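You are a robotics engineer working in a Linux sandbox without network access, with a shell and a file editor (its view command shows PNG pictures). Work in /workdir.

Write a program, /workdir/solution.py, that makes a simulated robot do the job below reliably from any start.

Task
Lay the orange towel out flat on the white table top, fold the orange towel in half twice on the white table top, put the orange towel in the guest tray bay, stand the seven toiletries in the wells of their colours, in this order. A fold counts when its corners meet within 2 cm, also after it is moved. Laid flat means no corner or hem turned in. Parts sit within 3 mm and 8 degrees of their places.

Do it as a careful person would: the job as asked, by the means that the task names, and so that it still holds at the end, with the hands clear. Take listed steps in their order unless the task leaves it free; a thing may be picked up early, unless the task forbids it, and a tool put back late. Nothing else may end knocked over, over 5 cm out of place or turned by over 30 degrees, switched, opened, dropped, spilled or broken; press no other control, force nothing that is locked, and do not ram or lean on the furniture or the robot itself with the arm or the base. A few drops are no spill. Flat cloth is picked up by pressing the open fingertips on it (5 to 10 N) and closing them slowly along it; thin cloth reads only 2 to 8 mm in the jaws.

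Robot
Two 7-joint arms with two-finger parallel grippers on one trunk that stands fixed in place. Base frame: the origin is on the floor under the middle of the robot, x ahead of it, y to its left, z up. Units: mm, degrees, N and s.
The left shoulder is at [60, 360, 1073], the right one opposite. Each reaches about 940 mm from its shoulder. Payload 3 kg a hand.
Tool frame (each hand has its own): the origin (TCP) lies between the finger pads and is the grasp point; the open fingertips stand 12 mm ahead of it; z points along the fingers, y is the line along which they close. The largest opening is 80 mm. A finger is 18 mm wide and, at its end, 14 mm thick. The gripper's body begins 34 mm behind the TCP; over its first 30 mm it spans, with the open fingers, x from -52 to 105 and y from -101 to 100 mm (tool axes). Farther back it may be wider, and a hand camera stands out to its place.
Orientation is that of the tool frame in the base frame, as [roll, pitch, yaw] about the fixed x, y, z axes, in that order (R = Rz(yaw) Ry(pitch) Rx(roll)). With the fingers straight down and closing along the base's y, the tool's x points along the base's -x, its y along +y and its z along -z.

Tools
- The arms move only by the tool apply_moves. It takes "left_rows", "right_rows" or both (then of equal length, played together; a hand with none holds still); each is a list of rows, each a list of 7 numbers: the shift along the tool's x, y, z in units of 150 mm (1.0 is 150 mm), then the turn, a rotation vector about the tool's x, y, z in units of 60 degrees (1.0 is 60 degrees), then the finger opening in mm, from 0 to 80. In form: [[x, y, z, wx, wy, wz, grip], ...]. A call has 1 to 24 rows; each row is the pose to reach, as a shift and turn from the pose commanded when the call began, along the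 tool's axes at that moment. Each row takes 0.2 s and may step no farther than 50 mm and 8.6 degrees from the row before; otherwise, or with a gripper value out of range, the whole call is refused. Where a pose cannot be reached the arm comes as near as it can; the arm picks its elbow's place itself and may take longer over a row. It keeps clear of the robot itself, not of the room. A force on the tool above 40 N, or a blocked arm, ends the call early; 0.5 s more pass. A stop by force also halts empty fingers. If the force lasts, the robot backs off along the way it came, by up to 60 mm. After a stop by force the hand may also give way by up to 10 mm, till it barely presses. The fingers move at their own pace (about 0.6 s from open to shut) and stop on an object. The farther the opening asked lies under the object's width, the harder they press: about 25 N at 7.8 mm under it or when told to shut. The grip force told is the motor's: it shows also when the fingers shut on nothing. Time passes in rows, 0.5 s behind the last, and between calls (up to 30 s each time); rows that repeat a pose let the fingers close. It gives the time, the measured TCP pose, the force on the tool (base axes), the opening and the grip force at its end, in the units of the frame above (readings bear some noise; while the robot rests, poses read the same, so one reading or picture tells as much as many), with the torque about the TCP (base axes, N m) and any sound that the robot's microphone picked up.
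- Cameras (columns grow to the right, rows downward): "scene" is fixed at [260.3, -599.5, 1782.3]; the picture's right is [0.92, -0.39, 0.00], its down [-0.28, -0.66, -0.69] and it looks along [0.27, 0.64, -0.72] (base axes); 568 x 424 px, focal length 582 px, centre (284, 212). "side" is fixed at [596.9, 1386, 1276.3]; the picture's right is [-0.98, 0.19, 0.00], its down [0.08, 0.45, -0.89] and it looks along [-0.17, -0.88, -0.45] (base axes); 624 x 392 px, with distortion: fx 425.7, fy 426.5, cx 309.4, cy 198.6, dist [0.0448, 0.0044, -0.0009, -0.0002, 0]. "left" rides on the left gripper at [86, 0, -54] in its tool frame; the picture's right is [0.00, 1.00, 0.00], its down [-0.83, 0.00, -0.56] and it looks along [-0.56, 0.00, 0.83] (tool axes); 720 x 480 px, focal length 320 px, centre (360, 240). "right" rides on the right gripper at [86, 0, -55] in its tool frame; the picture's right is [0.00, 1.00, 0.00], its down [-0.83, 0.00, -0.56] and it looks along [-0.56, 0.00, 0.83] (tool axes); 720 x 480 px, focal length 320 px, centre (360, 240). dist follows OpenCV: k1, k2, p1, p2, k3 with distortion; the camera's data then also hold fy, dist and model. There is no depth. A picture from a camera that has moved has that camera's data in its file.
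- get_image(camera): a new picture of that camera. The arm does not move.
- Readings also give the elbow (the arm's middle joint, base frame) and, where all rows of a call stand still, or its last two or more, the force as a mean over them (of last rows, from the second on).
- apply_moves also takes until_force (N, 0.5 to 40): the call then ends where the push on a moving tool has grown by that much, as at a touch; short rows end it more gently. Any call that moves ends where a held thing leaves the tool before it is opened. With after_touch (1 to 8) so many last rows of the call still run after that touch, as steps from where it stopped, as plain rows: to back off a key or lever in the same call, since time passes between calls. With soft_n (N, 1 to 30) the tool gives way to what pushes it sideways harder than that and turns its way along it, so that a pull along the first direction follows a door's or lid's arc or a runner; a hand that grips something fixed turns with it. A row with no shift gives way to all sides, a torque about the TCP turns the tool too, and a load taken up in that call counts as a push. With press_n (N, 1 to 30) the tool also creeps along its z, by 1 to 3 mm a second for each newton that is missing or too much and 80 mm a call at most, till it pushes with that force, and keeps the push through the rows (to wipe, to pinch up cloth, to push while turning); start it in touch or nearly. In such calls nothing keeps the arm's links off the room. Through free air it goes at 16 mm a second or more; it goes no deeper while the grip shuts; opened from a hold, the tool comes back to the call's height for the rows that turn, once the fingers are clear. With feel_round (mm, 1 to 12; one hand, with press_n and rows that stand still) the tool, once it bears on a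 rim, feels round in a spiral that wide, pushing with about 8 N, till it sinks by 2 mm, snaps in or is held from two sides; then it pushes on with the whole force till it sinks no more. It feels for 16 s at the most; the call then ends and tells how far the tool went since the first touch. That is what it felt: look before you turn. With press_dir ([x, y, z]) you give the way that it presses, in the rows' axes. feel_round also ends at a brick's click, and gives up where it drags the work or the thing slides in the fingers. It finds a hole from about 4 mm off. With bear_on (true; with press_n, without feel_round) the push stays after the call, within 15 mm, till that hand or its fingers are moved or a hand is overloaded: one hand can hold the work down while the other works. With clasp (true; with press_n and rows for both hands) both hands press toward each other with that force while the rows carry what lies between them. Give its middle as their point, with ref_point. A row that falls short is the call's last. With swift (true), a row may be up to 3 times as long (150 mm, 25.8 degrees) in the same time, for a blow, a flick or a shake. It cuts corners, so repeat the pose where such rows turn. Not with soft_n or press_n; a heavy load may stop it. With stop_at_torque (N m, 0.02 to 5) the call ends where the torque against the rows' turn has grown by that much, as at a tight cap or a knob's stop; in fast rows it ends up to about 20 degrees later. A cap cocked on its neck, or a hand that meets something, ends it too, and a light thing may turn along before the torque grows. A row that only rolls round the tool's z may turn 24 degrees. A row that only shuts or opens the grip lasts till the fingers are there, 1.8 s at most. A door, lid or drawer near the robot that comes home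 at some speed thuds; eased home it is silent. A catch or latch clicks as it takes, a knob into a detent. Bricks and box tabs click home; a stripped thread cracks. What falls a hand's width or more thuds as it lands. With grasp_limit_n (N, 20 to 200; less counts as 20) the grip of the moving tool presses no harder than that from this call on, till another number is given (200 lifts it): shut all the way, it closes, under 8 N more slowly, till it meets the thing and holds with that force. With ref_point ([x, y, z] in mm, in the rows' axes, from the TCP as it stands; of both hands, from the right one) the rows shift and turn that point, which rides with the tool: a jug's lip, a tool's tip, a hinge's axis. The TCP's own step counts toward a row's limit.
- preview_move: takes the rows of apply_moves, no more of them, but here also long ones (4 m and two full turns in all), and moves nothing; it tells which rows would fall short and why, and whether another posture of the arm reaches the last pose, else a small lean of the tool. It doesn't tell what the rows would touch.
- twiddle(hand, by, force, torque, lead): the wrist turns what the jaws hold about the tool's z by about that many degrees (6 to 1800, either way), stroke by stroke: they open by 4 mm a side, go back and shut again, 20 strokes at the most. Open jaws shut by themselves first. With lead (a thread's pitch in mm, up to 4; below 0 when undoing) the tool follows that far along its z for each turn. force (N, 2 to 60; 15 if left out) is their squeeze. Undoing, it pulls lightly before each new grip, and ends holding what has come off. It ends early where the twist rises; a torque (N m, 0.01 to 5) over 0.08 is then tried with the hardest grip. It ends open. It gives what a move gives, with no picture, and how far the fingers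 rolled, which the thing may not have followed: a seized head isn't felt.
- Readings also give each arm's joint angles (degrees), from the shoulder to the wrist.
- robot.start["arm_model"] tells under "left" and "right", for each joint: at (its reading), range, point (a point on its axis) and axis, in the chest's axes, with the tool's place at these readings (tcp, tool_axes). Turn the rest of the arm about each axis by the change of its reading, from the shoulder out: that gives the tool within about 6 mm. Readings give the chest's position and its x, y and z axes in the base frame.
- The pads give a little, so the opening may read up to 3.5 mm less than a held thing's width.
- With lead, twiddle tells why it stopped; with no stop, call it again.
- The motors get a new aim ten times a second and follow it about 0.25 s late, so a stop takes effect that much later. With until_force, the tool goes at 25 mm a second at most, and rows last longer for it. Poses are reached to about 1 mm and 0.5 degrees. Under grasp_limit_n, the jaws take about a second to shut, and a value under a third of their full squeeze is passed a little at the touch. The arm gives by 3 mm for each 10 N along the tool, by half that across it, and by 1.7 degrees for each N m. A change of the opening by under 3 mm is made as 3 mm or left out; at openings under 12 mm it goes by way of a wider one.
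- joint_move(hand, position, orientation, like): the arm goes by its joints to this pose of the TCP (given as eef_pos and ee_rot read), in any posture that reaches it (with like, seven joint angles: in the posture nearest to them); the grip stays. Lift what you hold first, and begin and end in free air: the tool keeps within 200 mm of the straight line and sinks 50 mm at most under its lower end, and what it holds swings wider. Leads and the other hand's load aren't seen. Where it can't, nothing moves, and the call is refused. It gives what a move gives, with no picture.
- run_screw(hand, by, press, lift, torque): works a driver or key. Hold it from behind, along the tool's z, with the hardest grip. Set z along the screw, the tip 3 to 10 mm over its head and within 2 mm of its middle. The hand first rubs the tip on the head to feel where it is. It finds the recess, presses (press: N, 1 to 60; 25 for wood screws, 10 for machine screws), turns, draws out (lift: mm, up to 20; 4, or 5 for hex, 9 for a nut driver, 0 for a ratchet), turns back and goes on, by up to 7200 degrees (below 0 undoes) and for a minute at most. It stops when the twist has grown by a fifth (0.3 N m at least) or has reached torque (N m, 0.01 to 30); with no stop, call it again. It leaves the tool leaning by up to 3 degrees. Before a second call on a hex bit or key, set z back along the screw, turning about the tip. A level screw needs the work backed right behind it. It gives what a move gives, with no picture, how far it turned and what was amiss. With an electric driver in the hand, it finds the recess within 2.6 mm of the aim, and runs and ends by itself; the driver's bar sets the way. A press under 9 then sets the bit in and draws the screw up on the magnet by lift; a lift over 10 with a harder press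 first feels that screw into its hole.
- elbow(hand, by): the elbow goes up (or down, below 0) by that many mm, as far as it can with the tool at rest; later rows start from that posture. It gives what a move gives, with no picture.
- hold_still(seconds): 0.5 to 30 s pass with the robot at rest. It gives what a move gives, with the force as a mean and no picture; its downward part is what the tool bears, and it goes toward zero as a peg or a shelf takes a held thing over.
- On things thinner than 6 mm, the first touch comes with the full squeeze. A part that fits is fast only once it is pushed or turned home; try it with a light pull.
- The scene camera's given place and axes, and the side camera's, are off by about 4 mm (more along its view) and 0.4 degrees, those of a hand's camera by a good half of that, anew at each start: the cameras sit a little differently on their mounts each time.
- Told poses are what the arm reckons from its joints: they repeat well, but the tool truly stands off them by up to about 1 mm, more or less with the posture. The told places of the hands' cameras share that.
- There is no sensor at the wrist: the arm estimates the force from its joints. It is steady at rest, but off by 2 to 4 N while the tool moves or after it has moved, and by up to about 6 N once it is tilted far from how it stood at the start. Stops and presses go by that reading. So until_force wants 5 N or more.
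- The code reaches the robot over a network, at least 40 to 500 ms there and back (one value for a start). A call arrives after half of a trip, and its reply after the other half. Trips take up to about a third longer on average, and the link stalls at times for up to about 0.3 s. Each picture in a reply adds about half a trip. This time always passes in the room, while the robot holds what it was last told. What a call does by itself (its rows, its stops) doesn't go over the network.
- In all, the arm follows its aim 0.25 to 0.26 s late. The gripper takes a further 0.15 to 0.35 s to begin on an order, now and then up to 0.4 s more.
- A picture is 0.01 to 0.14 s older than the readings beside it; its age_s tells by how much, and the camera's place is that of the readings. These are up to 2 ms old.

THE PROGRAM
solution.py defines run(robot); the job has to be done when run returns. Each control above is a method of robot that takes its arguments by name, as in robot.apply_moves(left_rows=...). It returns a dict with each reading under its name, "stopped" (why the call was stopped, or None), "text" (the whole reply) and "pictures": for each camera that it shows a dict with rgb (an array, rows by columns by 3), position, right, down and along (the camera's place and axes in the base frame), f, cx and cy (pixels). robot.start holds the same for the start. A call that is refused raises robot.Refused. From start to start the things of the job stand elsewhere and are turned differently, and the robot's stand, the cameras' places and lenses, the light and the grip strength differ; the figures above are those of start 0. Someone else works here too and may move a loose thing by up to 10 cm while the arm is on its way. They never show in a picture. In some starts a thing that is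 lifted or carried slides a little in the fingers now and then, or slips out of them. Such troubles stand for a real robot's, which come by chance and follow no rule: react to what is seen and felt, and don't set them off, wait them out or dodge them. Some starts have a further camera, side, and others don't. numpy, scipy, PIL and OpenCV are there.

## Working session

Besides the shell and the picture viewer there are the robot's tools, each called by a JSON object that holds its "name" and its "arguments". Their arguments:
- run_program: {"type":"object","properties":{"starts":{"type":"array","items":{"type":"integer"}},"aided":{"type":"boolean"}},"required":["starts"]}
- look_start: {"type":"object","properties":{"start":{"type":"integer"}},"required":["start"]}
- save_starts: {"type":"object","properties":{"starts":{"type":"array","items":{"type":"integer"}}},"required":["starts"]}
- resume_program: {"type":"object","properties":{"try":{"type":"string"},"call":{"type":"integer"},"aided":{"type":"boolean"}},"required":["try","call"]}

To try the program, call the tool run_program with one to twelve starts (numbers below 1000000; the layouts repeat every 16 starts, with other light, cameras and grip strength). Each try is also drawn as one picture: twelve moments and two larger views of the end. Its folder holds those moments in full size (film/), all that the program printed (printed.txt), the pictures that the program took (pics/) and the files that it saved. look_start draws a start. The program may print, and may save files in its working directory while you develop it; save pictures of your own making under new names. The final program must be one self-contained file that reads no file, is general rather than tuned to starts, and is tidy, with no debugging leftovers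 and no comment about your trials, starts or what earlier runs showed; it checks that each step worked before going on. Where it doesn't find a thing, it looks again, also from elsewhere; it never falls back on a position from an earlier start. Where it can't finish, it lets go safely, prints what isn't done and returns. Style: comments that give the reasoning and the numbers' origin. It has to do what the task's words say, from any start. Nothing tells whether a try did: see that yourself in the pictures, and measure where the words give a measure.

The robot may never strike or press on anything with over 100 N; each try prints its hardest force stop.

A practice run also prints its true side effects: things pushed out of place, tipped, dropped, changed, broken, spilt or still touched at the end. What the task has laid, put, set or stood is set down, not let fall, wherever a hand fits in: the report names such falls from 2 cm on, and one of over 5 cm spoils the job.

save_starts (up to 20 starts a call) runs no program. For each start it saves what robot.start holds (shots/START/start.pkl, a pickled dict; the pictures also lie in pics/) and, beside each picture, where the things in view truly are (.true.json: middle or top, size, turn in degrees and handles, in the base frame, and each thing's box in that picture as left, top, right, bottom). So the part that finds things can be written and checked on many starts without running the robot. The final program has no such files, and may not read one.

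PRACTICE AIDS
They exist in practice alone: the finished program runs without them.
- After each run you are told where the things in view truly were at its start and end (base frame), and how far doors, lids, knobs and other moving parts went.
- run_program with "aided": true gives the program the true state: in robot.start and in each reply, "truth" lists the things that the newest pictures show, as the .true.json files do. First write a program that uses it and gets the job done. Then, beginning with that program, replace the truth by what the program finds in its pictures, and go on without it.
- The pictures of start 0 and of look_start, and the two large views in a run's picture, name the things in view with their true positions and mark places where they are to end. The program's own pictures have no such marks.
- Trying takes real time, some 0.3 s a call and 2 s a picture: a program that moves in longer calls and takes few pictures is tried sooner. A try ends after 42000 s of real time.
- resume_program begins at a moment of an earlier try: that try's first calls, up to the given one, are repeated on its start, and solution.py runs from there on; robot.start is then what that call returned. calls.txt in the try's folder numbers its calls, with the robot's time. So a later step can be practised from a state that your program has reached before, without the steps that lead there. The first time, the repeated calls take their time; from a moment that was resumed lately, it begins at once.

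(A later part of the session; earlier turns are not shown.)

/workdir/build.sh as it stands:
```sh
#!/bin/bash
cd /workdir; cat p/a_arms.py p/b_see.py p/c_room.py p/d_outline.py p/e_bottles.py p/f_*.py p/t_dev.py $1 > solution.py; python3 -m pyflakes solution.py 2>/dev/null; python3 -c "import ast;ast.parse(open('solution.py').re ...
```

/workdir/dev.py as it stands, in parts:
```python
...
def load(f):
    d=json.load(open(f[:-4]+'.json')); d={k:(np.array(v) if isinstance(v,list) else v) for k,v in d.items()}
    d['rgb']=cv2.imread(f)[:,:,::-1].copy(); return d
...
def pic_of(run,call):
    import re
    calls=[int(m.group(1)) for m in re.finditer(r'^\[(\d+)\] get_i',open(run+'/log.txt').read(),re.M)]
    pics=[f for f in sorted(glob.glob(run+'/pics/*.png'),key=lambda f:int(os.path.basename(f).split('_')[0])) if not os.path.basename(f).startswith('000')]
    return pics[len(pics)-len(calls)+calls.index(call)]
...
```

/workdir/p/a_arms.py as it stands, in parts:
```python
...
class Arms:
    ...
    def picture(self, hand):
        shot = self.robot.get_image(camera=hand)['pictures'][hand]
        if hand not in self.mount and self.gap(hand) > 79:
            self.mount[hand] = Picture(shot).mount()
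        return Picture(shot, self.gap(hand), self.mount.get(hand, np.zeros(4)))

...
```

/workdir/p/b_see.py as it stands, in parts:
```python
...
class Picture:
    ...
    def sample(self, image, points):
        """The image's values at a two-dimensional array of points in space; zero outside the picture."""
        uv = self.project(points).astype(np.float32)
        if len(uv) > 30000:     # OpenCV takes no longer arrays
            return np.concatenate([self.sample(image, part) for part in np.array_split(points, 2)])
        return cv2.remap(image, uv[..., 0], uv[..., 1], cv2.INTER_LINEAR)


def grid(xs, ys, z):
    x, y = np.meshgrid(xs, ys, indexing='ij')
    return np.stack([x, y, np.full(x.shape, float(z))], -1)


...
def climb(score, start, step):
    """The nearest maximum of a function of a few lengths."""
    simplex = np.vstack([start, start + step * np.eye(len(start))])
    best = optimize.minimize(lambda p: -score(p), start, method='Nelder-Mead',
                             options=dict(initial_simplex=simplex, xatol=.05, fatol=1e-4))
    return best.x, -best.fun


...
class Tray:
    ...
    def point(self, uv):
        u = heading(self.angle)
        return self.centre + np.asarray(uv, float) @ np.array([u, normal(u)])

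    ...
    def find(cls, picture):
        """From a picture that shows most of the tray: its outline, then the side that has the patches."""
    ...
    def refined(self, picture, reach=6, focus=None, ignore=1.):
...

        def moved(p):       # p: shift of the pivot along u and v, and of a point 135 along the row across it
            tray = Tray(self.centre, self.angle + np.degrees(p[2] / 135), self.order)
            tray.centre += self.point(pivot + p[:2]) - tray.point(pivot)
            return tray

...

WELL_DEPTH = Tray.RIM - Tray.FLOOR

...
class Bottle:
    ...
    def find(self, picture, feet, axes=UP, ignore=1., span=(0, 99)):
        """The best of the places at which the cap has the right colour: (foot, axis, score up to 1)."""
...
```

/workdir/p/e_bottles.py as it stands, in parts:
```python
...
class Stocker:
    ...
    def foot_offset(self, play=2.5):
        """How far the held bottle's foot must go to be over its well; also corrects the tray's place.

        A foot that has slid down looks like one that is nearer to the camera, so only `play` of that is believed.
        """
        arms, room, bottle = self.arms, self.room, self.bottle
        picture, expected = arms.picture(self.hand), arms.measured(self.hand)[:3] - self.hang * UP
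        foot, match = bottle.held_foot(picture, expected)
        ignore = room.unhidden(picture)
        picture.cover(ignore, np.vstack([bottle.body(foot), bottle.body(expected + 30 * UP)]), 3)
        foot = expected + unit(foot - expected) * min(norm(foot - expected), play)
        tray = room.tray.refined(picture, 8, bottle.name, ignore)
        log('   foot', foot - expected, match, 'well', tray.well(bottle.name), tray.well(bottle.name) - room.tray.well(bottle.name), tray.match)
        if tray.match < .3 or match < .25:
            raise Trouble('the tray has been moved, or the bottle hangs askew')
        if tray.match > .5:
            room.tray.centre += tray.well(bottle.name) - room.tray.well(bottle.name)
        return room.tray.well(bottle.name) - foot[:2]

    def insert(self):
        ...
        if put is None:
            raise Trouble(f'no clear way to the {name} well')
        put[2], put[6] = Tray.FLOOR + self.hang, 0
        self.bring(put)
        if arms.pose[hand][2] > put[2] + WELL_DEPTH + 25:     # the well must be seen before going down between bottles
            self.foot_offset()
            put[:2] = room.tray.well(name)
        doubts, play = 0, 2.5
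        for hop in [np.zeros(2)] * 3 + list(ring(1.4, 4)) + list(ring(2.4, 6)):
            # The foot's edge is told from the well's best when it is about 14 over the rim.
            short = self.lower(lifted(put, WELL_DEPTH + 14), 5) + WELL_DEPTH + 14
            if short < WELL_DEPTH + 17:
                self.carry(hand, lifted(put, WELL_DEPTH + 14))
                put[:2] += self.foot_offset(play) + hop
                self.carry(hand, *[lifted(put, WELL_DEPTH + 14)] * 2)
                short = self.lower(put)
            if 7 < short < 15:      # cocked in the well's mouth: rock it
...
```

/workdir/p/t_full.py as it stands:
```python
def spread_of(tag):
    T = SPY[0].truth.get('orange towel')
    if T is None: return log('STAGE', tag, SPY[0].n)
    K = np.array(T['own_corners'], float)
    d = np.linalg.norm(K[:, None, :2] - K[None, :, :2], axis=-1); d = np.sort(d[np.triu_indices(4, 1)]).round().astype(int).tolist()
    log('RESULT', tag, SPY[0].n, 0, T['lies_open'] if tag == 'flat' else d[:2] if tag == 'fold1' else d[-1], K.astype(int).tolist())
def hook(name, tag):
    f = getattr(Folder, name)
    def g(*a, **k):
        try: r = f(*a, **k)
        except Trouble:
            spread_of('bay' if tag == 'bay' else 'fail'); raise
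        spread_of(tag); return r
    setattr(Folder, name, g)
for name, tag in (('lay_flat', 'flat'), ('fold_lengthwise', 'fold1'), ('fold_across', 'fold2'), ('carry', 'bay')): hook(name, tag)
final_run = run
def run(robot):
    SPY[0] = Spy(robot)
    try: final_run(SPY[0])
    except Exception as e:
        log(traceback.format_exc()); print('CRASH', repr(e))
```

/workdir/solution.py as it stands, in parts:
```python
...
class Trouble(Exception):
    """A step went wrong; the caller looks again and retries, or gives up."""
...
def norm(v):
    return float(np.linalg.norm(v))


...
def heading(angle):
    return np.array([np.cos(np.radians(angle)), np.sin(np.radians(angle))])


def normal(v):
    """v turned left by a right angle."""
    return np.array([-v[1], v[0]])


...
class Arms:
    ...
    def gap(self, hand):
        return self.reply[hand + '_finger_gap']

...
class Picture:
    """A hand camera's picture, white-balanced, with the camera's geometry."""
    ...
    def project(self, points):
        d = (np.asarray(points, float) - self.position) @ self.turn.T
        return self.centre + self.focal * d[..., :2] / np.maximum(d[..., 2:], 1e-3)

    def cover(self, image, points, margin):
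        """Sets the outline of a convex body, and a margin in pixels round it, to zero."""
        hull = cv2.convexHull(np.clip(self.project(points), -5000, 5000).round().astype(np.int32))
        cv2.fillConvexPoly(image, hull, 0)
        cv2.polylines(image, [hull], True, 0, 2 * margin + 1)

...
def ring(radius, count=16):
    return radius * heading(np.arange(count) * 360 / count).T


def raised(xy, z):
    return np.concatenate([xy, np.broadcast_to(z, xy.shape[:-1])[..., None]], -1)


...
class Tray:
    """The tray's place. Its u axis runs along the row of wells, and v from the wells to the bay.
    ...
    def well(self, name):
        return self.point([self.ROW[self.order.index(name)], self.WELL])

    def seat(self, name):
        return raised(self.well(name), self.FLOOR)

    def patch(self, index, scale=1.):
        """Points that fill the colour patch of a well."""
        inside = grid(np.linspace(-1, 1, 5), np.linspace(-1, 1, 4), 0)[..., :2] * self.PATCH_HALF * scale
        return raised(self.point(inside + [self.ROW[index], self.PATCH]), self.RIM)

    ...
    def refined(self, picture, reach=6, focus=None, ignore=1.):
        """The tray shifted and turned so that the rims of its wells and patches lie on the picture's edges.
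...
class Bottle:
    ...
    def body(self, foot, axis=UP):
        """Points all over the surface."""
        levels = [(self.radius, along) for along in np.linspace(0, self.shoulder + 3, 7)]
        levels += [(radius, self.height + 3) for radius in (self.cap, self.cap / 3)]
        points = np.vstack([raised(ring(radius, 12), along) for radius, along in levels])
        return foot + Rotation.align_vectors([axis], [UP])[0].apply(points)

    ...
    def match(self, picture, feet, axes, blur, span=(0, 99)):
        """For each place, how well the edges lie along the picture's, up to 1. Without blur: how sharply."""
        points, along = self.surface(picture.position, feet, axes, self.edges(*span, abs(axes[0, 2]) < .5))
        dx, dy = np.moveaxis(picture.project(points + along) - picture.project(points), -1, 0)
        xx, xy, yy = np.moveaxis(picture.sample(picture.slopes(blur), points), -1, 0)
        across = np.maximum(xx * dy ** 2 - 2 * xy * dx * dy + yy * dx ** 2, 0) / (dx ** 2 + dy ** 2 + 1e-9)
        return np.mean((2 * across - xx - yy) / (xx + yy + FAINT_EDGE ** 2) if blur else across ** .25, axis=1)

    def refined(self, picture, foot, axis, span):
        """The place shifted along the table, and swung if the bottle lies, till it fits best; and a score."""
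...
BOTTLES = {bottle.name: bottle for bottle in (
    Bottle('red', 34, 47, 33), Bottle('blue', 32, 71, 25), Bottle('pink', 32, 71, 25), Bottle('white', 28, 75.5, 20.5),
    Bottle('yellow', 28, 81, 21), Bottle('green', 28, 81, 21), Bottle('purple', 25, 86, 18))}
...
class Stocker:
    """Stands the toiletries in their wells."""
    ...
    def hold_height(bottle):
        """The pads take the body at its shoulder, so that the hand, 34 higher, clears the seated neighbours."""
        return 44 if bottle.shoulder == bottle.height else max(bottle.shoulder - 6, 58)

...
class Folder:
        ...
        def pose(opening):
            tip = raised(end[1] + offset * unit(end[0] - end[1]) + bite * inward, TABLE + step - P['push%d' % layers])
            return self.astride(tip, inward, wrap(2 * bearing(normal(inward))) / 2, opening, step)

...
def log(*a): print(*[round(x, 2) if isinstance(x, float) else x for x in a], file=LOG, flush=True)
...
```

```bash
cd /workdir; python3 - <<'EOF'
import dev,cv2,numpy as np
ims=[cv2.imread(dev.pic_of('runs/052_start85',c)) for c in (217,220)]
cv2.imwrite('v/a.jpg',np.hstack(ims))
EOF
sed -n '421,552p' runs/052_start85/log.txt | grep -v "apply.*843\.\|get_i" | cut -c1-170 | awk '/foot|short|TROUBLE|well|choice/ || NR>55' | head -70
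```

```text
   short 20.1
   foot [ 1.3 -1.8  0. ] 0.91 well [ 423.  -399.7] [10.8  3.3] 0.5
   short 19.9
   foot [ 1.8 -1.3  0. ] 0.9 well [ 422.3 -399.4] [10.1  3.6] 0.6
   short 22.6
   foot [-0.6 -0.3  0. ] 0.92 well [ 417.6 -400. ] [-4.7 -0.5] 0.54
   short 19.8
   foot [-0.3 -0.5  0. ] 0.88 well [ 406.7 -401.8] [-11.   -1.9] 0.39
   short 21.2
   foot [-1.   0.6  0. ] 0.95 well [ 414.9 -399.2] [-2.7  0.7] 0.42
   short 19.5
   foot [-0.4  0.   0. ] 0.94 well [ 423.4 -398.9] [5.8 1. ] 0.43
     TRUTH purple bath foam miniature [417.0, -401.0, 827.0] 0
[282] apply 3s t=590.5 {'until_force': 5} R [ 416.1 -400.1  829.2] [180.  12. -40.] F [-3.2  0.   0.1] gap 24.8 [ -98   36   78  153  -50   43 -115] row 8 (right hand): t
     TRUTH purple bath foam miniature [418.0, -401.0, 811.0] 0
   short 17.0
     TRUTH purple bath foam miniature [416.0, -401.0, 824.0] 0
   foot [ 1.5 -1.2  0. ] 0.89 well [ 423.5 -399. ] [5.9 0.9] 0.51
[287] apply 1s t=594.6  R [ 421.2 -399.9  842.7] [-180.   12.  -40.] F [-3.1  0.8 -1.2] gap 24.8 [-100   37   81  153  -47   45 -116] 
     TRUTH purple bath foam miniature [422.0, -401.0, 824.0] 0
[288] apply 2s t=596.4 {'until_force': 5} R [ 421.1 -399.9  831.7] [-180.   12.  -40.] F [-1.8  0.1  0.3] gap 24.8 [ -97   37   78  152  -49   44 -115] row 6 (right hand)
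     TRUTH purple bath foam miniature [422.0, -401.0, 813.0] 0
   short 22.5
[289] apply 1s t=597.4  R [ 421.4 -399.9  845.8] [-180.   12.  -40.] F [-0.8 -1.4 -2.1] gap 24.8 [-101   37   82  153  -47   46 -116] 
     TRUTH purple bath foam miniature [423.0, -401.0, 827.0] 0
[290] apply 1s t=598.2 {'until_force': 5} R [ 421.4 -399.8  845.8] [-180.   12.  -40.] F [-0.8 -1.3 -1.9] gap 24.8 [-101   37   82  153  -47   46 -116] 
[291] apply 1s t=599.0  R [ 421.4 -399.8  845.8] [-180.   12.  -40.] F [-0.8 -1.3 -2. ] gap 24.8 [-101   37   82  153  -47   46 -116] 
   foot [-0.2  0.2  0. ] 0.92 well [ 435.3 -405.8] [11.7 -6.8] 0.59
[293] apply 1s t=600.3  R [ 436.8 -407.7  845.5] [-180.   12.  -40.] F [-1.9  0.1 -0.3] gap 24.8 [ -98   37   80  150  -47   46 -117] 
     TRUTH purple bath foam miniature [438.0, -409.0, 827.0] 0
[294] apply 4s t=603.3 {'until_force': 5} R [ 437.1 -408.   815.8] [-180.   12.  -40.] F [-2.3  0.2  0.7] gap 24.8 [ -91   38   71  149  -51   43 -115] row 12 (right hand
     TRUTH purple bath foam miniature [438.0, -409.0, 797.0] 0
   short 4.1
[295] apply 2s t=604.8  R [ 437.1 -407.8  817.1] [-180.   12.  -40.] F [-2.6  0.3 -0.1] gap 34.6 [ -91   38   71  149  -50   43 -115] 
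     TRUTH purple bath foam miniature [380.0, -505.0, 753.0] 89
[296] apply 2s t=606.5  R [ 437.  -408.1  905.9] [-180.   12.  -40.] F [-2.1  0.4 -0.9] gap 34.6 [-110   39   96  150  -40   55 -119] 
     TRUTH purple bath foam miniature [177.0, -1387.0, 13.0] 90
choice ('yellow', 'right', 22) []
[297] apply 1s t=608.5  R [ 436.9 -408.   905.7] [-180.   12.  -40.] F [-2.   0.4 -0.6] gap 34.6 [-110   39   96  150  -40   56 -119] 
     TRUTH purple bath foam miniature [183.0, -1389.0, 13.0] 90
[298] apply 1s t=609.5  R [ 436.4 -407.6  970.5] [-180.   12.  -40.] F [-2.1  0.1 -0.1] gap 34.6 [-118   44  109  147  -36   66 -119] 
[299] joint 2s t=613.6 {'hand': 'right', 'position': [486.55832925094836, -414.29541183782953, 1000.0], 'orientation': [180, 0, 180], 'like': [-7.254010152964593, -10, 0,
[300] apply 2s t=617.4  R [ 777.9 -102.3  861.4] [180.  22. 180.] F [0.6 1.2 0. ] gap 79.6 [ 12  45   9  90 -30  27  42] 
TROUBLE no clear way to grasp the yellow bottle
[302] apply 3s t=622.0  R [ 480.1 -280.4  967.6] [-180.  -34.  -90.] F [-1.   0.1 -1.5] gap 79.6 [  8  -4  14 140 -35  62 -46] 
   well red [-12. -12.   0.] 0.0
   well blue [-12. -12.   0.] 0.0
   well pink [-12. -12.   0.] 0.0
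   well white [ 7.4 -9.9  0. ] 0.2
   well yellow [-12. -12.   0.] 0.0
   well green [-12. -12.   0.] 0.0
   well purple [-12. -12.   0.] 0.0
[304] apply 3s t=626.1  R [ 536.  -387.  1017.4] [-180.    1.  180.] F [-0.5  1.3 -1.9] gap 79.6 [ -3  -9   0 137   0  51  -3] 
[306] apply 2s t=629.1  R [ 534.9 -166.8 1017.4] [ 180.    1. -180.] F [-1.5 -1.  -0.4] gap 79.6 [  8  -3  14 130   0  51  22] 
[308] apply 2s t=632.3  R [ 535.6   51.9 1016.8] [-180.    1.  180.] F [-2.4  0.   0.8] gap 79.6 [ 21  18  22 105  -8  59  46] 
[310] apply 2s t=636.2  R [ 432.5 -328.4 1052.7] [ 180.  -26. -180.] F [-0.7  0.6  0.5] gap 79.6 [ -1 -12   4 133   3  86   2] 
[312] apply 2s t=639.6  R [ 431.4  -36.5 1053.4] [-180.  -26. -180.] F [-3.3  0.5  0.9] gap 79.6 [ 14   5  21 114  13  84  32] 
[314] apply 2s t=642.5  R [576.6 -58.3 973.3] [ 180.   -9. -180.] F [-2.6  1.  -0.3] gap 79.6 [ 11  20  20 107  -2  63  31] 
[316] apply 2s t=645.5  R [ 574.2 -278.   973.3] [-180.   -9.  180.] F [-1.1  1.7 -0.3] gap 79.6 [ -3   7  12 124   0  58   9] 
[318] apply 2s t=648.7  R [ 576.2 -477.6  973. ] [-180.   -9. -180.] F [-1.4  0.8  0. ] gap 79.6 [-14   8   2 122  -3  59 -11] 
[320] apply 1s t=650.3  L [ 339.1  679.5 1019.2] [ 180.    0. -180.] F [ 1.3 -0.1 -0.8] gap 78.0 [ 23 -47 -67 142 -46  68 -13] 
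[321] apply 1s t=651.1  L [ 339.1  679.5 1019.2] [ 180.    0. -180.] F [ 1.3 -0.2 -0.8] gap 78.0 [ 23 -47 -67 142 -46  68 -13] 
[322] joint 1s t=652.3 {'hand': 'left', 'position': [364.05591591021545, 664.0559159102154, 1000.0], 'orientation': [180, 0, 180], 'like': [45.0, -10, 0, 140, 0, 50, 45.0
[323] apply 2s t=655.4  L [ 498.5  291.7 1087. ] [180. -14. 180.] F [ 1.1  0.3 -1.1] gap 78.0 [ 45 -12 -35 125  -4  79  13] 
```

View /workdir/v/a.jpg

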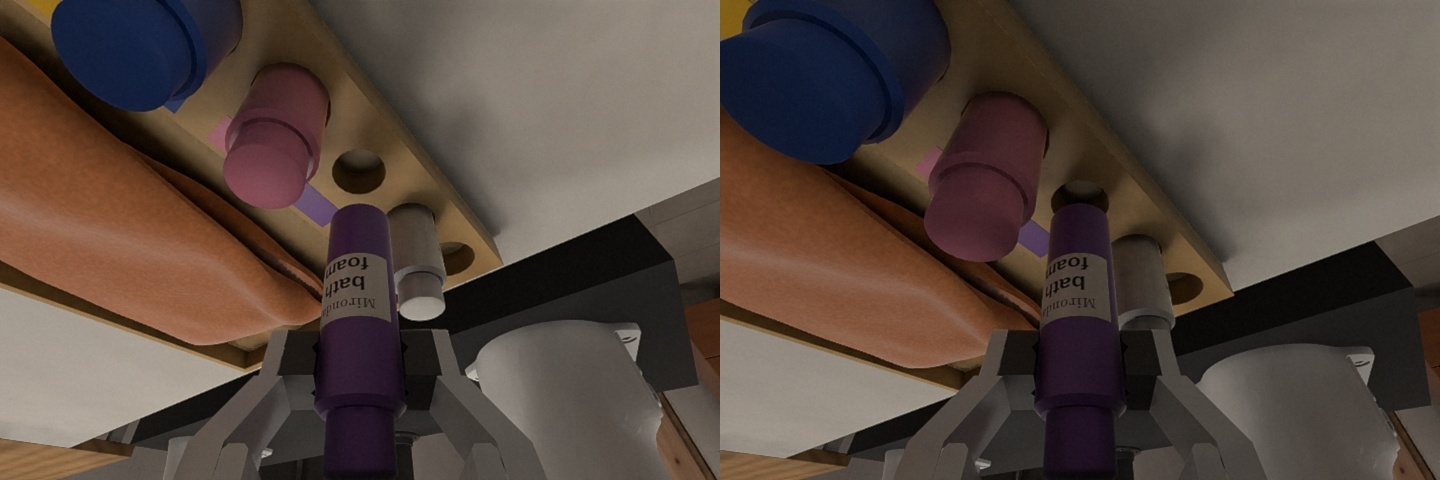

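```bash
cd /workdir; cat > wf.py <<'EOF'
import re,sys,numpy as np,cv2,dev,importlib.util
spec=importlib.util.spec_from_file_location('sol','solution.py'); S=importlib.util.module_from_spec(spec); spec.loader.exec_module(S)
np.set_printoptions(precision=2,suppress=True,linewidth=200)
run='runs/052_start85'
first=[int(m) for m in re.findall(r"^\[(\d+)\] get_i.*right",open(run+'/log.txt').read(),re.M)][0]
mount=S.Picture(dev.load(dev.pic_of(run,first))).mount(); print(mount)
ims=[]
for c,z in ((220,844.2),):
    p=S.Picture(dev.load(dev.pic_of(run,c)),24.8,mount)
    tray=S.Tray([440.4,-249.9],0.,['red','white','purple','pink','blue','yellow','green'])
    ign=np.ones_like(p.clear)
    for n in ('pink','blue','green','white'): p.cover(ign,S.BOTTLES[n].body(tray.seat(n)),2)
    b=S.BOTTLES['purple']; e=np.array([395.4,-368.2,z-64]); p.cover(ign,np.vstack([b.body(e+[1,-1,0]),b.body(e+30*S.UP)]),3)
    t=tray.refined(p,8,'purple',ign); print(t.well('purple'),t.angle,t.match)
    t2=tray.refined(p,0,'purple',ign); print(t2.well('purple'),t2.angle,t2.match)
    im=np.clip(p.rgb*(0.6+0.4*ign[...,None])*230,0,255).astype(np.uint8)[...,::-1]; im=cv2.resize(im[100:320,200:540],None,fx=4,fy=4,interpolation=cv2.INTER_CUBIC)
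    for tt,col in ((t,(0,0,255)),(t2,(0,255,0))):
        for i,n in enumerate(tt.order):
            pts=np.vstack([S.raised(tt.well(n)+S.ring(S.BOTTLES[n].radius+1,20),S.Tray.RIM),tt.patch(i)[[0,-1]].reshape(-1,3)])
            for q in (p.project(pts)+.5-[200,100])*4: cv2.circle(im,tuple(q.astype(int).tolist()),3,col,-1)
    ims.append(im)
cv2.imwrite('v/a.jpg',np.vstack(ims))
EOF
./build.sh p/t_full.py; python3 wf.py
```

```text
[ 0.04 -0.23 -2.26 -0.06]
[ 399.37 -376.59] 1.995854864462571 0.5592733094934362
[ 396.29 -368.  ] 0.5010057382652844 0.5609233799031226
```

View /workdir/v/a.jpg

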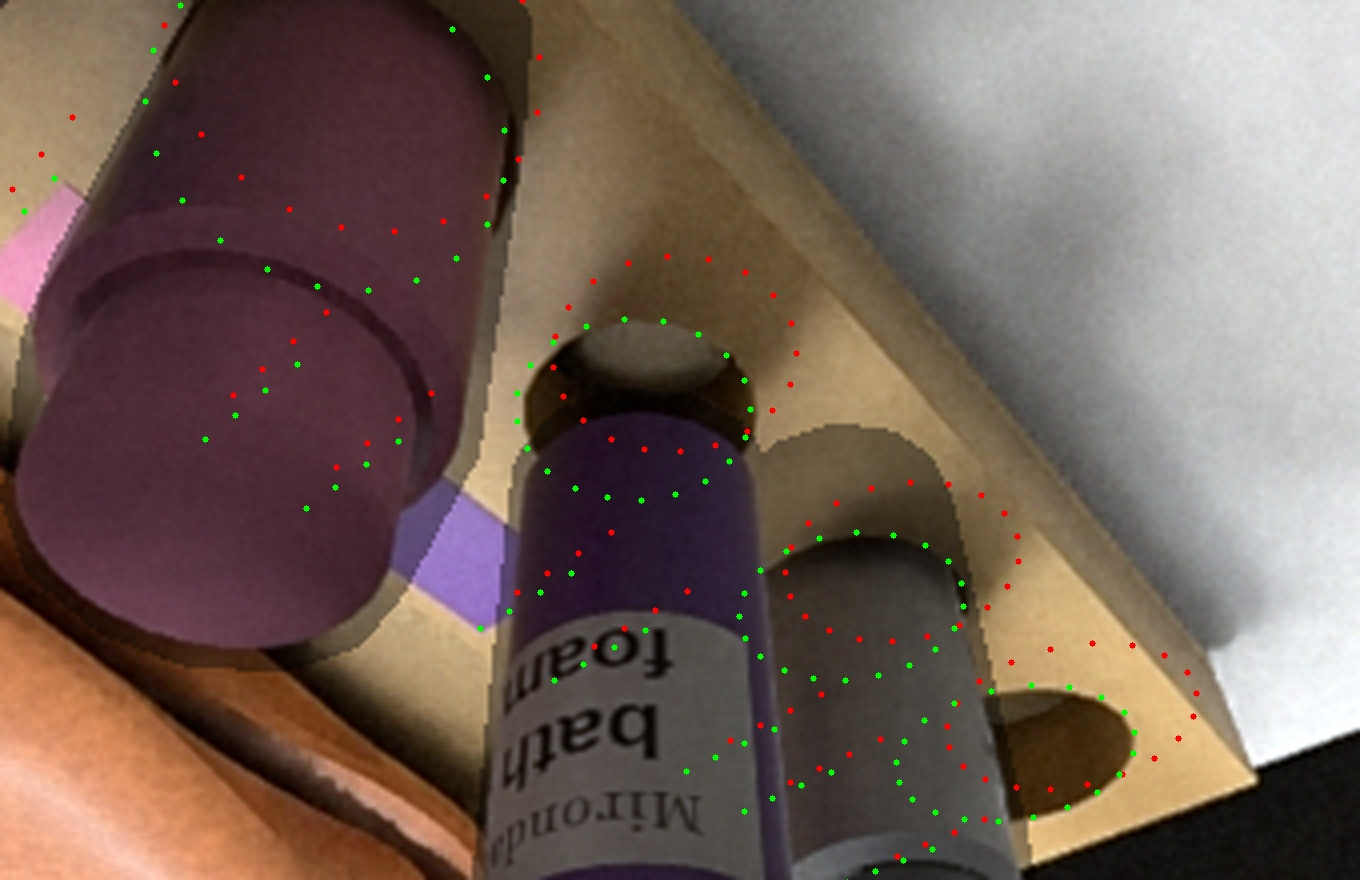

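```bash
cd /workdir; cat > wset.py <<'EOF'
import re,sys,glob,json,pickle,numpy as np,dev,importlib.util
spec=importlib.util.spec_from_file_location('sol','solution.py'); S=importlib.util.module_from_spec(spec); spec.loader.exec_module(S)
LAY=[(565,340),(665,-60),(565,40),(665,-60),(615,-10),(565,40),(665,-60),(665,40),(615,-60),(615,-10),(715,-60),(615,-60),(665,-60),(565,-60),(565,-10),(615,90)]
cases=[]
for run in sorted(sum((glob.glob(f'runs/{r}_start*') for r in sys.argv[1:]),[])):
    tx,ty=LAY[int(run.split('start')[1])%16]; mounts={}; seated=set(); name=None; pose={}; gap={'left':80,'right':80}; n=0
    for l in open(run+'/log.txt'):
        for m in re.finditer(r' ([LR]) \[(.*?)\] \[.*?\] F \[.*?\] gap ([\d.]+)',l):
            h={'L':'left','R':'right'}[m[1]]; pose[h]=np.array(m[2].split(),float); gap[h]=float(m[3])
        m=re.match(r"\[(\d+)\] get_i.*'(left|right)'",l)
        if m:
            call,hand=int(m[1]),m[2]
            if hand not in mounts: mounts[hand]=S.Picture(dev.load(dev.pic_of(run,call))).mount()
        m=re.match(r"choice \('(\w+)",l)
        if m: name=m[1]; n=0
        m=re.match(r"   short (-?[\d.]+)",l)
        if m and float(m[1])<7: seated=seated|{name}
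        if l.startswith('   foot') and n<2:
            n+=1; cases.append(dict(run=run,call=call,f=dev.pic_of(run,call),mount=mounts[hand],gap=gap[hand],name=name,seated=seated-{name},tcp=pose[hand],tray=(tx-125,ty-290),line=l.strip()))
        if l.startswith('   well red') or l.startswith('   well') and cases and cases[-1]['call']!=call and 0: pass
print(len(cases)); pickle.dump(cases,open('wset.pkl','wb'))
EOF
python3 wset.py 045 052
cat > wt.py <<'EOF'
import pickle,sys,numpy as np,dev,importlib.util
spec=importlib.util.spec_from_file_location('sol','solution.py'); S=importlib.util.module_from_spec(spec); spec.loader.exec_module(S)
np.set_printoptions(precision=2,suppress=True,linewidth=200)
rng=np.random.default_rng(1); order=['red','white','purple','pink','blue','yellow','green']; E=[];M=[];F=[]
for c in pickle.load(open('wset.pkl','rb')):
    p=S.Picture(dev.load(c['f']),c['gap'],c['mount']); b=S.BOTTLES[c['name']]; true=S.Tray(c['tray'],0.,order)
    e=c['tcp']-S.Stocker.hold_height(b)*S.UP
    def fit(shift,angle):
        tray=S.Tray(true.centre+shift,angle,order); ign=np.ones_like(p.clear)
        for n in c['seated']: p.cover(ign,S.BOTTLES[n].body(tray.seat(n)),2)
        p.cover(ign,np.vstack([b.body(e),b.body(e+30*S.UP)]),3)
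        return tray.refined(p,8,c['name'],ign)
    ts=[fit(rng.uniform(1,4.5)*S.heading(rng.uniform(0,360)),rng.normal(0,.3)) for _ in range(3)]
    err=np.array([t.well(c['name'])-true.well(c['name']) for t in ts]); far=[fit(rng.uniform(18,80)*S.heading(rng.uniform(0,360)),rng.normal(0,3)).match for _ in range(2)]
    E.append(err); M.append([t.match for t in ts]); F.append(far)
    if np.linalg.norm(err,axis=1).max()>2.6: print(c['run'][5:],c['call'],c['name'],err.round(1).tolist(),np.round(M[-1],2))
E=np.array(E); print('err pct',np.percentile(np.linalg.norm(E,axis=2),[50,90,97,100]),'scatter',np.percentile(np.linalg.norm(E-E.mean(1,keepdims=True),axis=2),[50,90,97,100]))
print('match',np.percentile(M,[0,1,3,10,50]),'moved',np.percentile(F,[50,80,90,97,100]))
EOF
time python3 wt.py
```

```text
168
045_start72 190 yellow [[0.1, 2.6], [0.2, 2.7], [0.1, 2.7]] [0.89 0.89 0.89]
045_start72 193 yellow [[0.2, 2.6], [0.2, 2.6], [0.2, 2.7]] [0.89 0.88 0.88]
045_start74 212 red [[-2.8, 1.4], [-2.8, 1.3], [-2.9, 1.4]] [0.89 0.89 0.89]
045_start74 215 red [[-2.6, 1.5], [-2.5, 1.5], [-2.6, 1.5]] [0.88 0.87 0.87]
045_start78 208 pink [[-2.1, -1.9], [-2.0, -1.9], [-1.9, -1.7]] [0.82 0.82 0.82]
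045_start79 194 purple [[-3.0, 1.0], [-3.0, 0.9], [-3.0, 0.9]] [0.84 0.84 0.84]
045_start79 197 purple [[-2.5, 0.7], [-2.5, 0.7], [-2.5, 0.7]] [0.84 0.84 0.84]
045_start79 251 blue [[-2.8, 0.1], [0.7, 0.2], [-2.7, 0.1]] [0.4  0.43 0.44]
052_start84 273 purple [[2.2, -2.1], [2.4, -0.9], [3.6, -1.6]] [0.54 0.62 0.69]
052_start85 220 purple [[0.0, 0.2], [3.5, -7.9], [3.6, -8.1]] [0.77 0.63 0.62]
052_start94 240 purple [[4.3, -4.3], [2.1, -0.7], [1.8, 0.1]] [0.56 0.46 0.53]
052_start95 216 white [[-2.3, 2.1], [-2.2, 2.2], [-2.3, 2.2]] [0.87 0.87 0.87]
052_start95 280 green [[3.3, -0.5], [3.3, -0.6], [3.3, -0.5]] [0.77 0.77 0.77]
052_start95 283 green [[2.9, -0.9], [3.8, -0.9], [4.1, -0.9]] [0.81 0.81 0.8 ]
err pct [1.74 2.49 3.11 8.8 ] scatter [0.04 0.15 0.5  5.91]
match [0.34 0.43 0.54 0.73 0.85] moved [0.43 0.52 0.63 0.78 0.91]
real	0m30.973s
user	0m30.885s
sys	0m0.256s
```

```bash
cd /workdir; grep -H "TRUTH bamboo" runs/*/log.txt | cut -c1-120 | awk -F: '{if($1!=p)print; p=$1}' | head -20; python3 - <<'EOF'
import glob,re
# bottles that jumped while no hand was near
for f in sorted(glob.glob('runs/04[2-5]*/log.txt')+glob.glob('runs/052*/log.txt')):
    t=open(f).read(); k=t.find('RESULT bay'); 
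    print(f[5:16],re.findall(r'TRUTH (\w+) [a-z ]+\[',t[:k])[:4],end='; ')
EOF
```

```text
runs/025_start38/log.txt:     TRUTH bamboo guest tray [538.0, -350.0, 753.0] 0
runs/027_start34/log.txt:     TRUTH bamboo guest tray [464.0, -430.0, 753.0] 0
runs/027_start35/log.txt:     TRUTH bamboo guest tray [542.0, -354.0, 753.0] 0
runs/027_start36/log.txt:     TRUTH bamboo guest tray [466.0, -339.0, 753.0] 0
runs/027_start37/log.txt:     TRUTH bamboo guest tray [462.0, -415.0, 753.0] 0
runs/027_start39/log.txt:     TRUTH bamboo guest tray [536.0, -295.0, 753.0] 0
runs/027_start41/log.txt:     TRUTH bamboo guest tray [496.0, -326.0, 753.0] 0
runs/027_start42/log.txt:     TRUTH bamboo guest tray [594.0, -437.0, 753.0] 0
runs/027_start43/log.txt:     TRUTH bamboo guest tray [507.0, -470.0, 753.0] 0
runs/028_start40/log.txt:     TRUTH bamboo guest tray [489.0, -352.0, 753.0] 0
runs/044_start66/log.txt:     TRUTH bamboo guest tray [443.0, -250.0, 753.0] 0
runs/044_start68/log.txt:     TRUTH bamboo guest tray [492.0, -300.0, 753.0] 0
runs/044_start69/log.txt:     TRUTH bamboo guest tray [443.0, -250.0, 753.0] 0
runs/044_start71/log.txt:     TRUTH bamboo guest tray [544.0, -250.0, 753.0] 0
042_start50 []; 042_start54 []; 042_start55 []; 042_start57 ['white', 'white']; 042_start58 []; 042_start59 ['white', 'white']; 042_start60 []; 042_start62 ['blue']; 043_start48 []; 043_start49 []; 043_start51 []; 043_start53 []; 043_start58 []; 043_start59 ['white', 'white']; 044_start64 ['yellow', 'yellow']; 044_start65 []; 044_start66 ['bamboo']; 044_start67 []; 044_start68 ['purple', 'purple', 'green', 'green']; 044_start69 ['bamboo']; 044_start70 []; 044_start71 ['bamboo']; 044_start72 []; 044_start73 ['white', 'white', 'white']; 045_start72 ['green', 'green', 'white', 'white']; 045_start73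 ['white', 'white']; 045_start74 ['green', 'green']; 045_start75 ['red', 'red', 'white', 'white']; 045_start76 []; 045_start77 ['red', 'red', 'red', 'red']; 045_start78 ['blue', 'blue']; 045_start79 ['green', 'green']; 052_start80 ['yellow', 'yellow']; 052_start83 ['pink', 'pink']; 052_start84 ['purple', 'purple', 'purple']; 052_start85 []; 052_start89 ['white', 'white', 'white']; 052_start92 []; 052_start94 ['blue', 'blue']; 052_start95 ['green', 'green']; 
```

```bash
cd /workdir; for r in 027_start34 027_start37 027_start43 027_start41; do grep -B2 -m1 "TRUTH bamboo" runs/$r/log.txt | cut -c1-170; done; grep -c "is not where it was" runs/04[5]*/log.txt runs/052*/log.txt | tr '\n' ' '; sed -n '/choice (.yellow/,/TROUBLE/p' runs/052_start95/log.txt | cut -c1-170 | head -12
```

```text
     TRUTH pink body lotion miniature [502.0, -542.0, 783.0] 0
     TRUTH white hand wash miniature [355.0, -365.0, 806.0] 6
     TRUTH bamboo guest tray [464.0, -430.0, 753.0] 0
     TRUTH pink body lotion miniature [498.0, -528.0, 783.0] 0
     TRUTH white hand wash miniature [343.0, -342.0, 815.0] 0
     TRUTH bamboo guest tray [462.0, -415.0, 753.0] 0
     TRUTH purple bath foam miniature [503.0, -596.0, 791.0] 0
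     TRUTH red face cream pot [371.0, -359.0, 805.0] 1
     TRUTH bamboo guest tray [507.0, -470.0, 753.0] 0
     TRUTH yellow conditioner miniature [578.0, -418.0, 821.0] 0
     TRUTH purple bath foam miniature [438.0, -438.0, 791.0] 0
     TRUTH bamboo guest tray [496.0, -326.0, 753.0] 0
runs/045_start72/log.txt:0 runs/045_start73/log.txt:0 runs/045_start74/log.txt:0 runs/045_start75/log.txt:0 runs/045_start76/log.txt:0 runs/045_start77/log.txt:0 runs/045_start78/log.txt:0 runs/045_start79/log.txt:0 runs/052_start80/log.txt:1 runs/052_start83/log.txt:0 runs/052_start84/log.txt:0 runs/052_start85/log.txt:2 runs/052_start89/log.txt:0 runs/052_start92/log.txt:0 runs/052_start94/log.txt:0 runs/052_start95/log.txt:1 choice ('yellow', 'right', 0) []
[141] apply 3s t=331.5  R [ 784.8 -150.9  859.2] [ 180.   -0. -180.] F [1.7 0.  0.3] gap 79.7 [12 52  5 71 -5 57 18] 
[142] get_i 1s t=None {'camera': 'right'} 
TROUBLE the yellow bottle is not where it was
choice ('yellow', 'right', 0) []
[171] apply 2s t=388.2  R [ 785.5 -150.8  859.1] [-180.    0. -180.] F [ 0.3 -1.4  0.1] gap 79.7 [14 52  4 71 -4 58 18] 
[172] get_i 1s t=None {'camera': 'right'} 
[173] apply 1s t=390.0  R [ 785.4 -151.   859.3] [-180.    0. -180.] F [ 0.4 -1.4  0.3] gap 47.6 [14 52  4 71 -4 57 18] 
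[174] apply 2s t=393.0 {'until_force': 6} R [ 786.2 -151.5  799.5] [-180.    0. -180.] F [ 0.9 -2.   0.7] gap 47.6 [14 58  3 69 -4 53 18] 
[175] apply 1s t=394.1  R [ 786.  -151.5  799.2] [-180.    0. -180.] F [ 0.8 -2.1  0.7] gap 28.0 [14 58  3 69 -4 53 18] 
[176] apply 5s t=399.7  R [ 585.1 -329.5  847. ] [-180.    0. -180.] F [ 1.1 -1.2 -1.3] gap 28.0 [  0  18   3 132  -2  30   5] 
     TRUTH yellow conditioner miniature [584.0, -330.0, 830.0] 0
```

```bash
cd /workdir; python3 - <<'EOF'
s=open('p/b_see.py').read()
old=s[s.index("        def moved(p):       # p: shift of the pivot"):s.index("WELL_DEPTH = Tray.RIM")]
new='''        def moved(p):       # p: shift of the pivot along u and v and, but with a focus, of a point 135 along the row across it
            tray = Tray(self.centre, self.angle + np.degrees(sum(p[2:]) / 135), self.order)
            tray.centre += self.point(pivot + p[:2]) - tray.point(pivot)
            return tray

        def score(p, blurred, width):
            points = raised(moved(p).point(spots + np.array([-width, width])[:, None, None] * across), self.RIM)
            seen = picture.sample(clear, points).min(0) * weight
            contrast = np.linalg.norm(np.diff(picture.sample(blurred, points), axis=0)[0], axis=-1)
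            return np.sum(seen * np.tanh(contrast / .6)) / max(seen.sum(), 25 if focus else 80)

        # Blurred, the soft edge of a shadow can pass for a rim, so several rough fits are compared on the sharp picture.
        coarse, fine = (cv2.GaussianBlur(image, (0, 0), blur) for blur in (1.5 / pixel, max(.8, .6 / pixel)))
        shifts = grid(*[np.arange(-reach, reach + 1, 2.)] * 2, 0)[..., :2 if focus else 3]
        rough = np.apply_along_axis(score, 2, shifts, coarse, 2.5)
        peaks = rough == ndimage.maximum_filter(rough, 3)
        starts = [climb(lambda q: score(q, coarse, 2.5), p, 2.)[0] for p in shifts[peaks][np.argsort(-rough[peaks])[:3]]]
        p, match = max((climb(lambda q: score(q, fine, max(1.2 * pixel, .8)), p, .7) for p in starts), key=operator.itemgetter(1))
        tray = moved(p)
        tray.match = match
        return tray


'''
s=s.replace(old,new); open('p/b_see.py','w').write(s)
EOF
./build.sh p/t_full.py; time python3 wt.py
```

```text
045_start72 190 yellow [[0.1, 2.6], [0.2, 2.7], [-0.0, 2.7]] [0.8  0.82 0.8 ]
045_start72 193 yellow [[-0.0, 2.6], [0.4, 2.6], [0.1, 2.7]] [0.81 0.79 0.81]
045_start74 138 white [[-2.2, 1.3], [-2.3, 1.3], [-2.0, 1.5]] [0.85 0.85 0.84]
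045_start74 212 red [[-2.7, 1.4], [-2.6, 1.2], [-2.8, 1.4]] [0.83 0.82 0.83]
045_start74 215 red [[-2.5, 1.4], [-2.6, 1.6], [-2.6, 1.6]] [0.81 0.81 0.81]
045_start79 194 purple [[-2.8, 1.0], [-2.9, 1.0], [-3.0, 0.9]] [0.77 0.77 0.77]
045_start79 197 purple [[-2.5, 0.7], [-2.5, 0.7], [-2.4, 0.8]] [0.77 0.77 0.77]
045_start79 251 blue [[-2.6, 0.1], [-2.8, -0.4], [-2.6, 0.2]] [0.35 0.42 0.38]
052_start84 242 white [[2.3, -0.3], [2.5, -0.5], [2.6, -0.7]] [0.75 0.75 0.73]
052_start84 270 purple [[2.5, -1.0], [2.2, -1.1], [2.2, -1.2]] [0.74 0.73 0.74]
052_start84 273 purple [[1.9, -1.6], [2.8, -1.4], [1.9, -2.2]] [0.53 0.62 0.62]
052_start95 216 white [[-2.3, 2.2], [-2.2, 2.1], [-2.4, 2.2]] [0.81 0.81 0.8 ]
052_start95 280 green [[3.0, -0.7], [3.4, -0.5], [3.2, -0.6]] [0.69 0.7  0.69]
052_start95 283 green [[3.2, -1.0], [3.3, -1.0], [3.4, -0.9]] [0.76 0.76 0.74]
err pct [1.7  2.45 3.   3.49] scatter [0.1  0.25 0.34 0.65]
match [0.3  0.42 0.56 0.7  0.77] moved [0.26 0.37 0.49 0.69 0.85]
real	0m38.978s
user	0m38.744s
sys	0m0.516s
```

```bash
cd /workdir; grep -h "^   short" runs/045*/log.txt runs/052_start{80,83,84,89,92,94,95}/log.txt | awk '{printf "%d ", $2}'; echo; python3 - <<'EOF'
s=open('p/e_bottles.py').read()
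s=s.replace("""        if tray.match < .3 or match < .25:
            raise Trouble('the tray has been moved, or the bottle hangs askew')
        if tray.match > .5:
            room.tray.centre += tray.well(bottle.name) - room.tray.well(bottle.name)
        return room.tray.well(bottle.name) - foot[:2]
""","""        if tray.match < .25 or match < .25 or norm(tray.centre - room.tray.centre) > 10:
            raise Trouble('the tray has been moved, or the bottle hangs askew')
        if tray.match > .5:
            room.tray = tray
        return room.tray.well(bottle.name) - foot[:2]
""")
s=s.replace("for hop in [np.zeros(2)] * 3 + list(ring(1.4, 4)) + list(ring(2.4, 6)):","for hop in [np.zeros(2)] * 2 + list(ring(1.6, 4)):")
open('p/e_bottles.py','w').write(s)
EOF
./build.sh p/t_full.py; cat > cw.py <<'EOF'
import re,sys,glob,numpy as np,dev,importlib.util
spec=importlib.util.spec_from_file_location('sol','solution.py'); S=importlib.util.module_from_spec(spec); spec.loader.exec_module(S)
LAY=[(565,340),(665,-60),(565,40),(665,-60),(615,-10),(565,40),(665,-60),(665,40),(615,-60),(615,-10),(715,-60),(615,-60),(665,-60),(565,-60),(565,-10),(615,90)]
order=['red','white','purple','pink','blue','yellow','green']
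for run in sorted(glob.glob('runs/052_start*')+glob.glob('runs/045_start*')):
    tx,ty=LAY[int(run.split('start')[1])%16]; txt=open(run+'/log.txt').read()
    first=int(re.search(r"^\[(\d+)\] get_i.*right",txt,re.M)[1]); p0=dev.load(dev.pic_of(run,first)); mount=S.Picture(p0).mount()
    t=S.Tray.find(S.Picture(p0,80,mount)); o=[run[5:],'find',t and (t.centre-[tx-125,ty-290]).round(1).tolist(),t and round(t.angle,1),t and round(t.match,2)]
    for m in list(re.finditer(r"^\[(\d+)\] get_i.*\n((?:   well .*\n)+)",txt,re.M))[-1:]:
        p=S.Picture(dev.load(dev.pic_of(run,int(m[1]))),80,mount); tray=S.Tray([tx-123,ty-292],.3,order); ign=np.ones_like(p.clear)
        for n,sc in re.findall(r'well (\w+) \[.*\] ([\d.]+)',m[2]):
            if float(sc)>.4: p.cover(ign,S.BOTTLES[n].body(tray.seat(n)),2)
        t=tray.refined(p,6,ignore=ign); tray.centre+=[20,30]; o+=['wells',(t.centre-[tx-125,ty-290]).round(1).tolist(),round(t.angle,1),round(t.match,2),'moved',round(tray.refined(p,6,ignore=ign).match,2), 'scores',re.findall(r'\] ([\d.]+)\n',m[2])]
    print(*o)
EOF
python3 cw.py | sed "s/'//g"
```

```text
0 0 0 0 0 0 0 0 0 19 0 0 0 0 0 20 0 0 0 0 0 0 0 0 0 0 6 0 0 0 1 0 0 0 0 0 0 0 0 0 0 0 0 0 0 0 0 0 0 0 0 0 0 0 0 0 0 0 20 1 0 0 0 0 0 0 0 0 0 0 0 0 20 0 0 19 0 0 20 0 0 0 0 0 0 0 20 19 1 0 0 0 0 0 0 0 0 2 0 0 0 4 0 0 0 0 0 0 
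045_start72 find [0.4, 1.6] -0.1 0.81 wells [1.3, 1.7] 0.0 0.65 moved 0.23 scores [0.93, 0.89, 0.86, 0.73, 0.85, 0.81, 0.78]
045_start73 find [-1.7, 0.2] 0.1 0.82 wells [-0.2, -0.3] 0.1 0.68 moved 0.23 scores [0.0, 0.89, 0.86, 0.77, 0.83, 0.81, 0.77]
045_start74 find [-2.2, 1.8] 0.1 0.83 wells [-0.8, 1.3] -0.0 0.66 moved 0.23 scores [0.93, 0.87, 0.89, 0.76, 0.83, 0.81, 0.79]
045_start75 find [-2.3, 1.2] 0.1 0.8 wells [0.6, 0.0] 0.1 0.61 moved 0.24 scores [0.94, 0.86, 0.81, 0.72, 0.85, 0.82, 0.73]
045_start76 find [-1.1, 0.7] 0.0 0.84 wells [-0.6, -0.1] 0.0 0.73 moved 0.23 scores [0.94, 0.9, 0.85, 0.0, 0.83, 0.84, 0.0]
045_start77 find [-1.0, 0.5] -0.1 0.86 wells [-0.8, 0.8] -0.1 0.7 moved 0.24 scores [0.93, 0.89, 0.84, 0.73, 0.84, 0.84, 0.8]
045_start78 find [-0.9, 0.2] -0.2 0.84 wells [-0.5, 0.1] -0.2 0.7 moved 0.22 scores [0.0, 0.88, 0.87, 0.8, 0.88, 0.83, 0.71]
045_start79 find [-2.2, 0.7] 0.1 0.82 wells [-1.1, 0.8] 0.1 0.7 moved 0.23 scores [0.92, 0.91, 0.85, 0.76, 0.81, 0.0, 0.72]
052_start80 find [-1.6, 2.6] 0.2 0.82 wells [-0.3, 2.3] 0.1 0.69 moved 0.22 scores [0.91, 0.91, 0.88, 0.78, 0.8, 0.81, 0.83]
052_start83 find [1.8, 3.1] -0.0 0.82 wells [0.2, 2.7] 0.0 0.64 moved 0.23 scores [0.93, 0.87, 0.85, 0.71, 0.81, 0.8, 0.75]
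052_start84 find [-1.7, -0.3] -0.1 0.8 wells [1.0, 0.4] -0.1 0.63 moved 0.25 scores [0.92, 0.88, 0.86, 0.7, 0.85, 0.82, 0.75]
052_start85 find [-2.4, 1.6] -0.0 0.84 wells [-0.8, 0.9] -0.0 0.74 moved 0.24 scores [0.0, 0.88, 0.88, 0.81, 0.0, 0.83, 0.0]
052_start89 find [-3.0, 0.8] 0.0 0.78 wells [-0.4, -0.6] -0.0 0.61 moved 0.24 scores [0.92, 0.86, 0.85, 0.8, 0.82, 0.81, 0.75]
052_start92 find [1.8, 0.0] -0.3 0.85 wells [1.1, 2.3] -0.2 0.68 moved 0.26 scores [0.93, 0.9, 0.82, 0.7, 0.84, 0.84, 0.78]
052_start94 find [0.1, 1.2] -0.1 0.84 wells [1.1, 1.1] -0.2 0.68 moved 0.26 scores [0.95, 0.88, 0.85, 0.75, 0.85, 0.81, 0.76]
052_start95 find [-1.5, -0.1] -0.1 0.79 wells [1.3, -0.8] -0.1 0.62 moved 0.24 scores [0.93, 0.89, 0.84, 0.75, 0.83, 0.79, 0.76]
```

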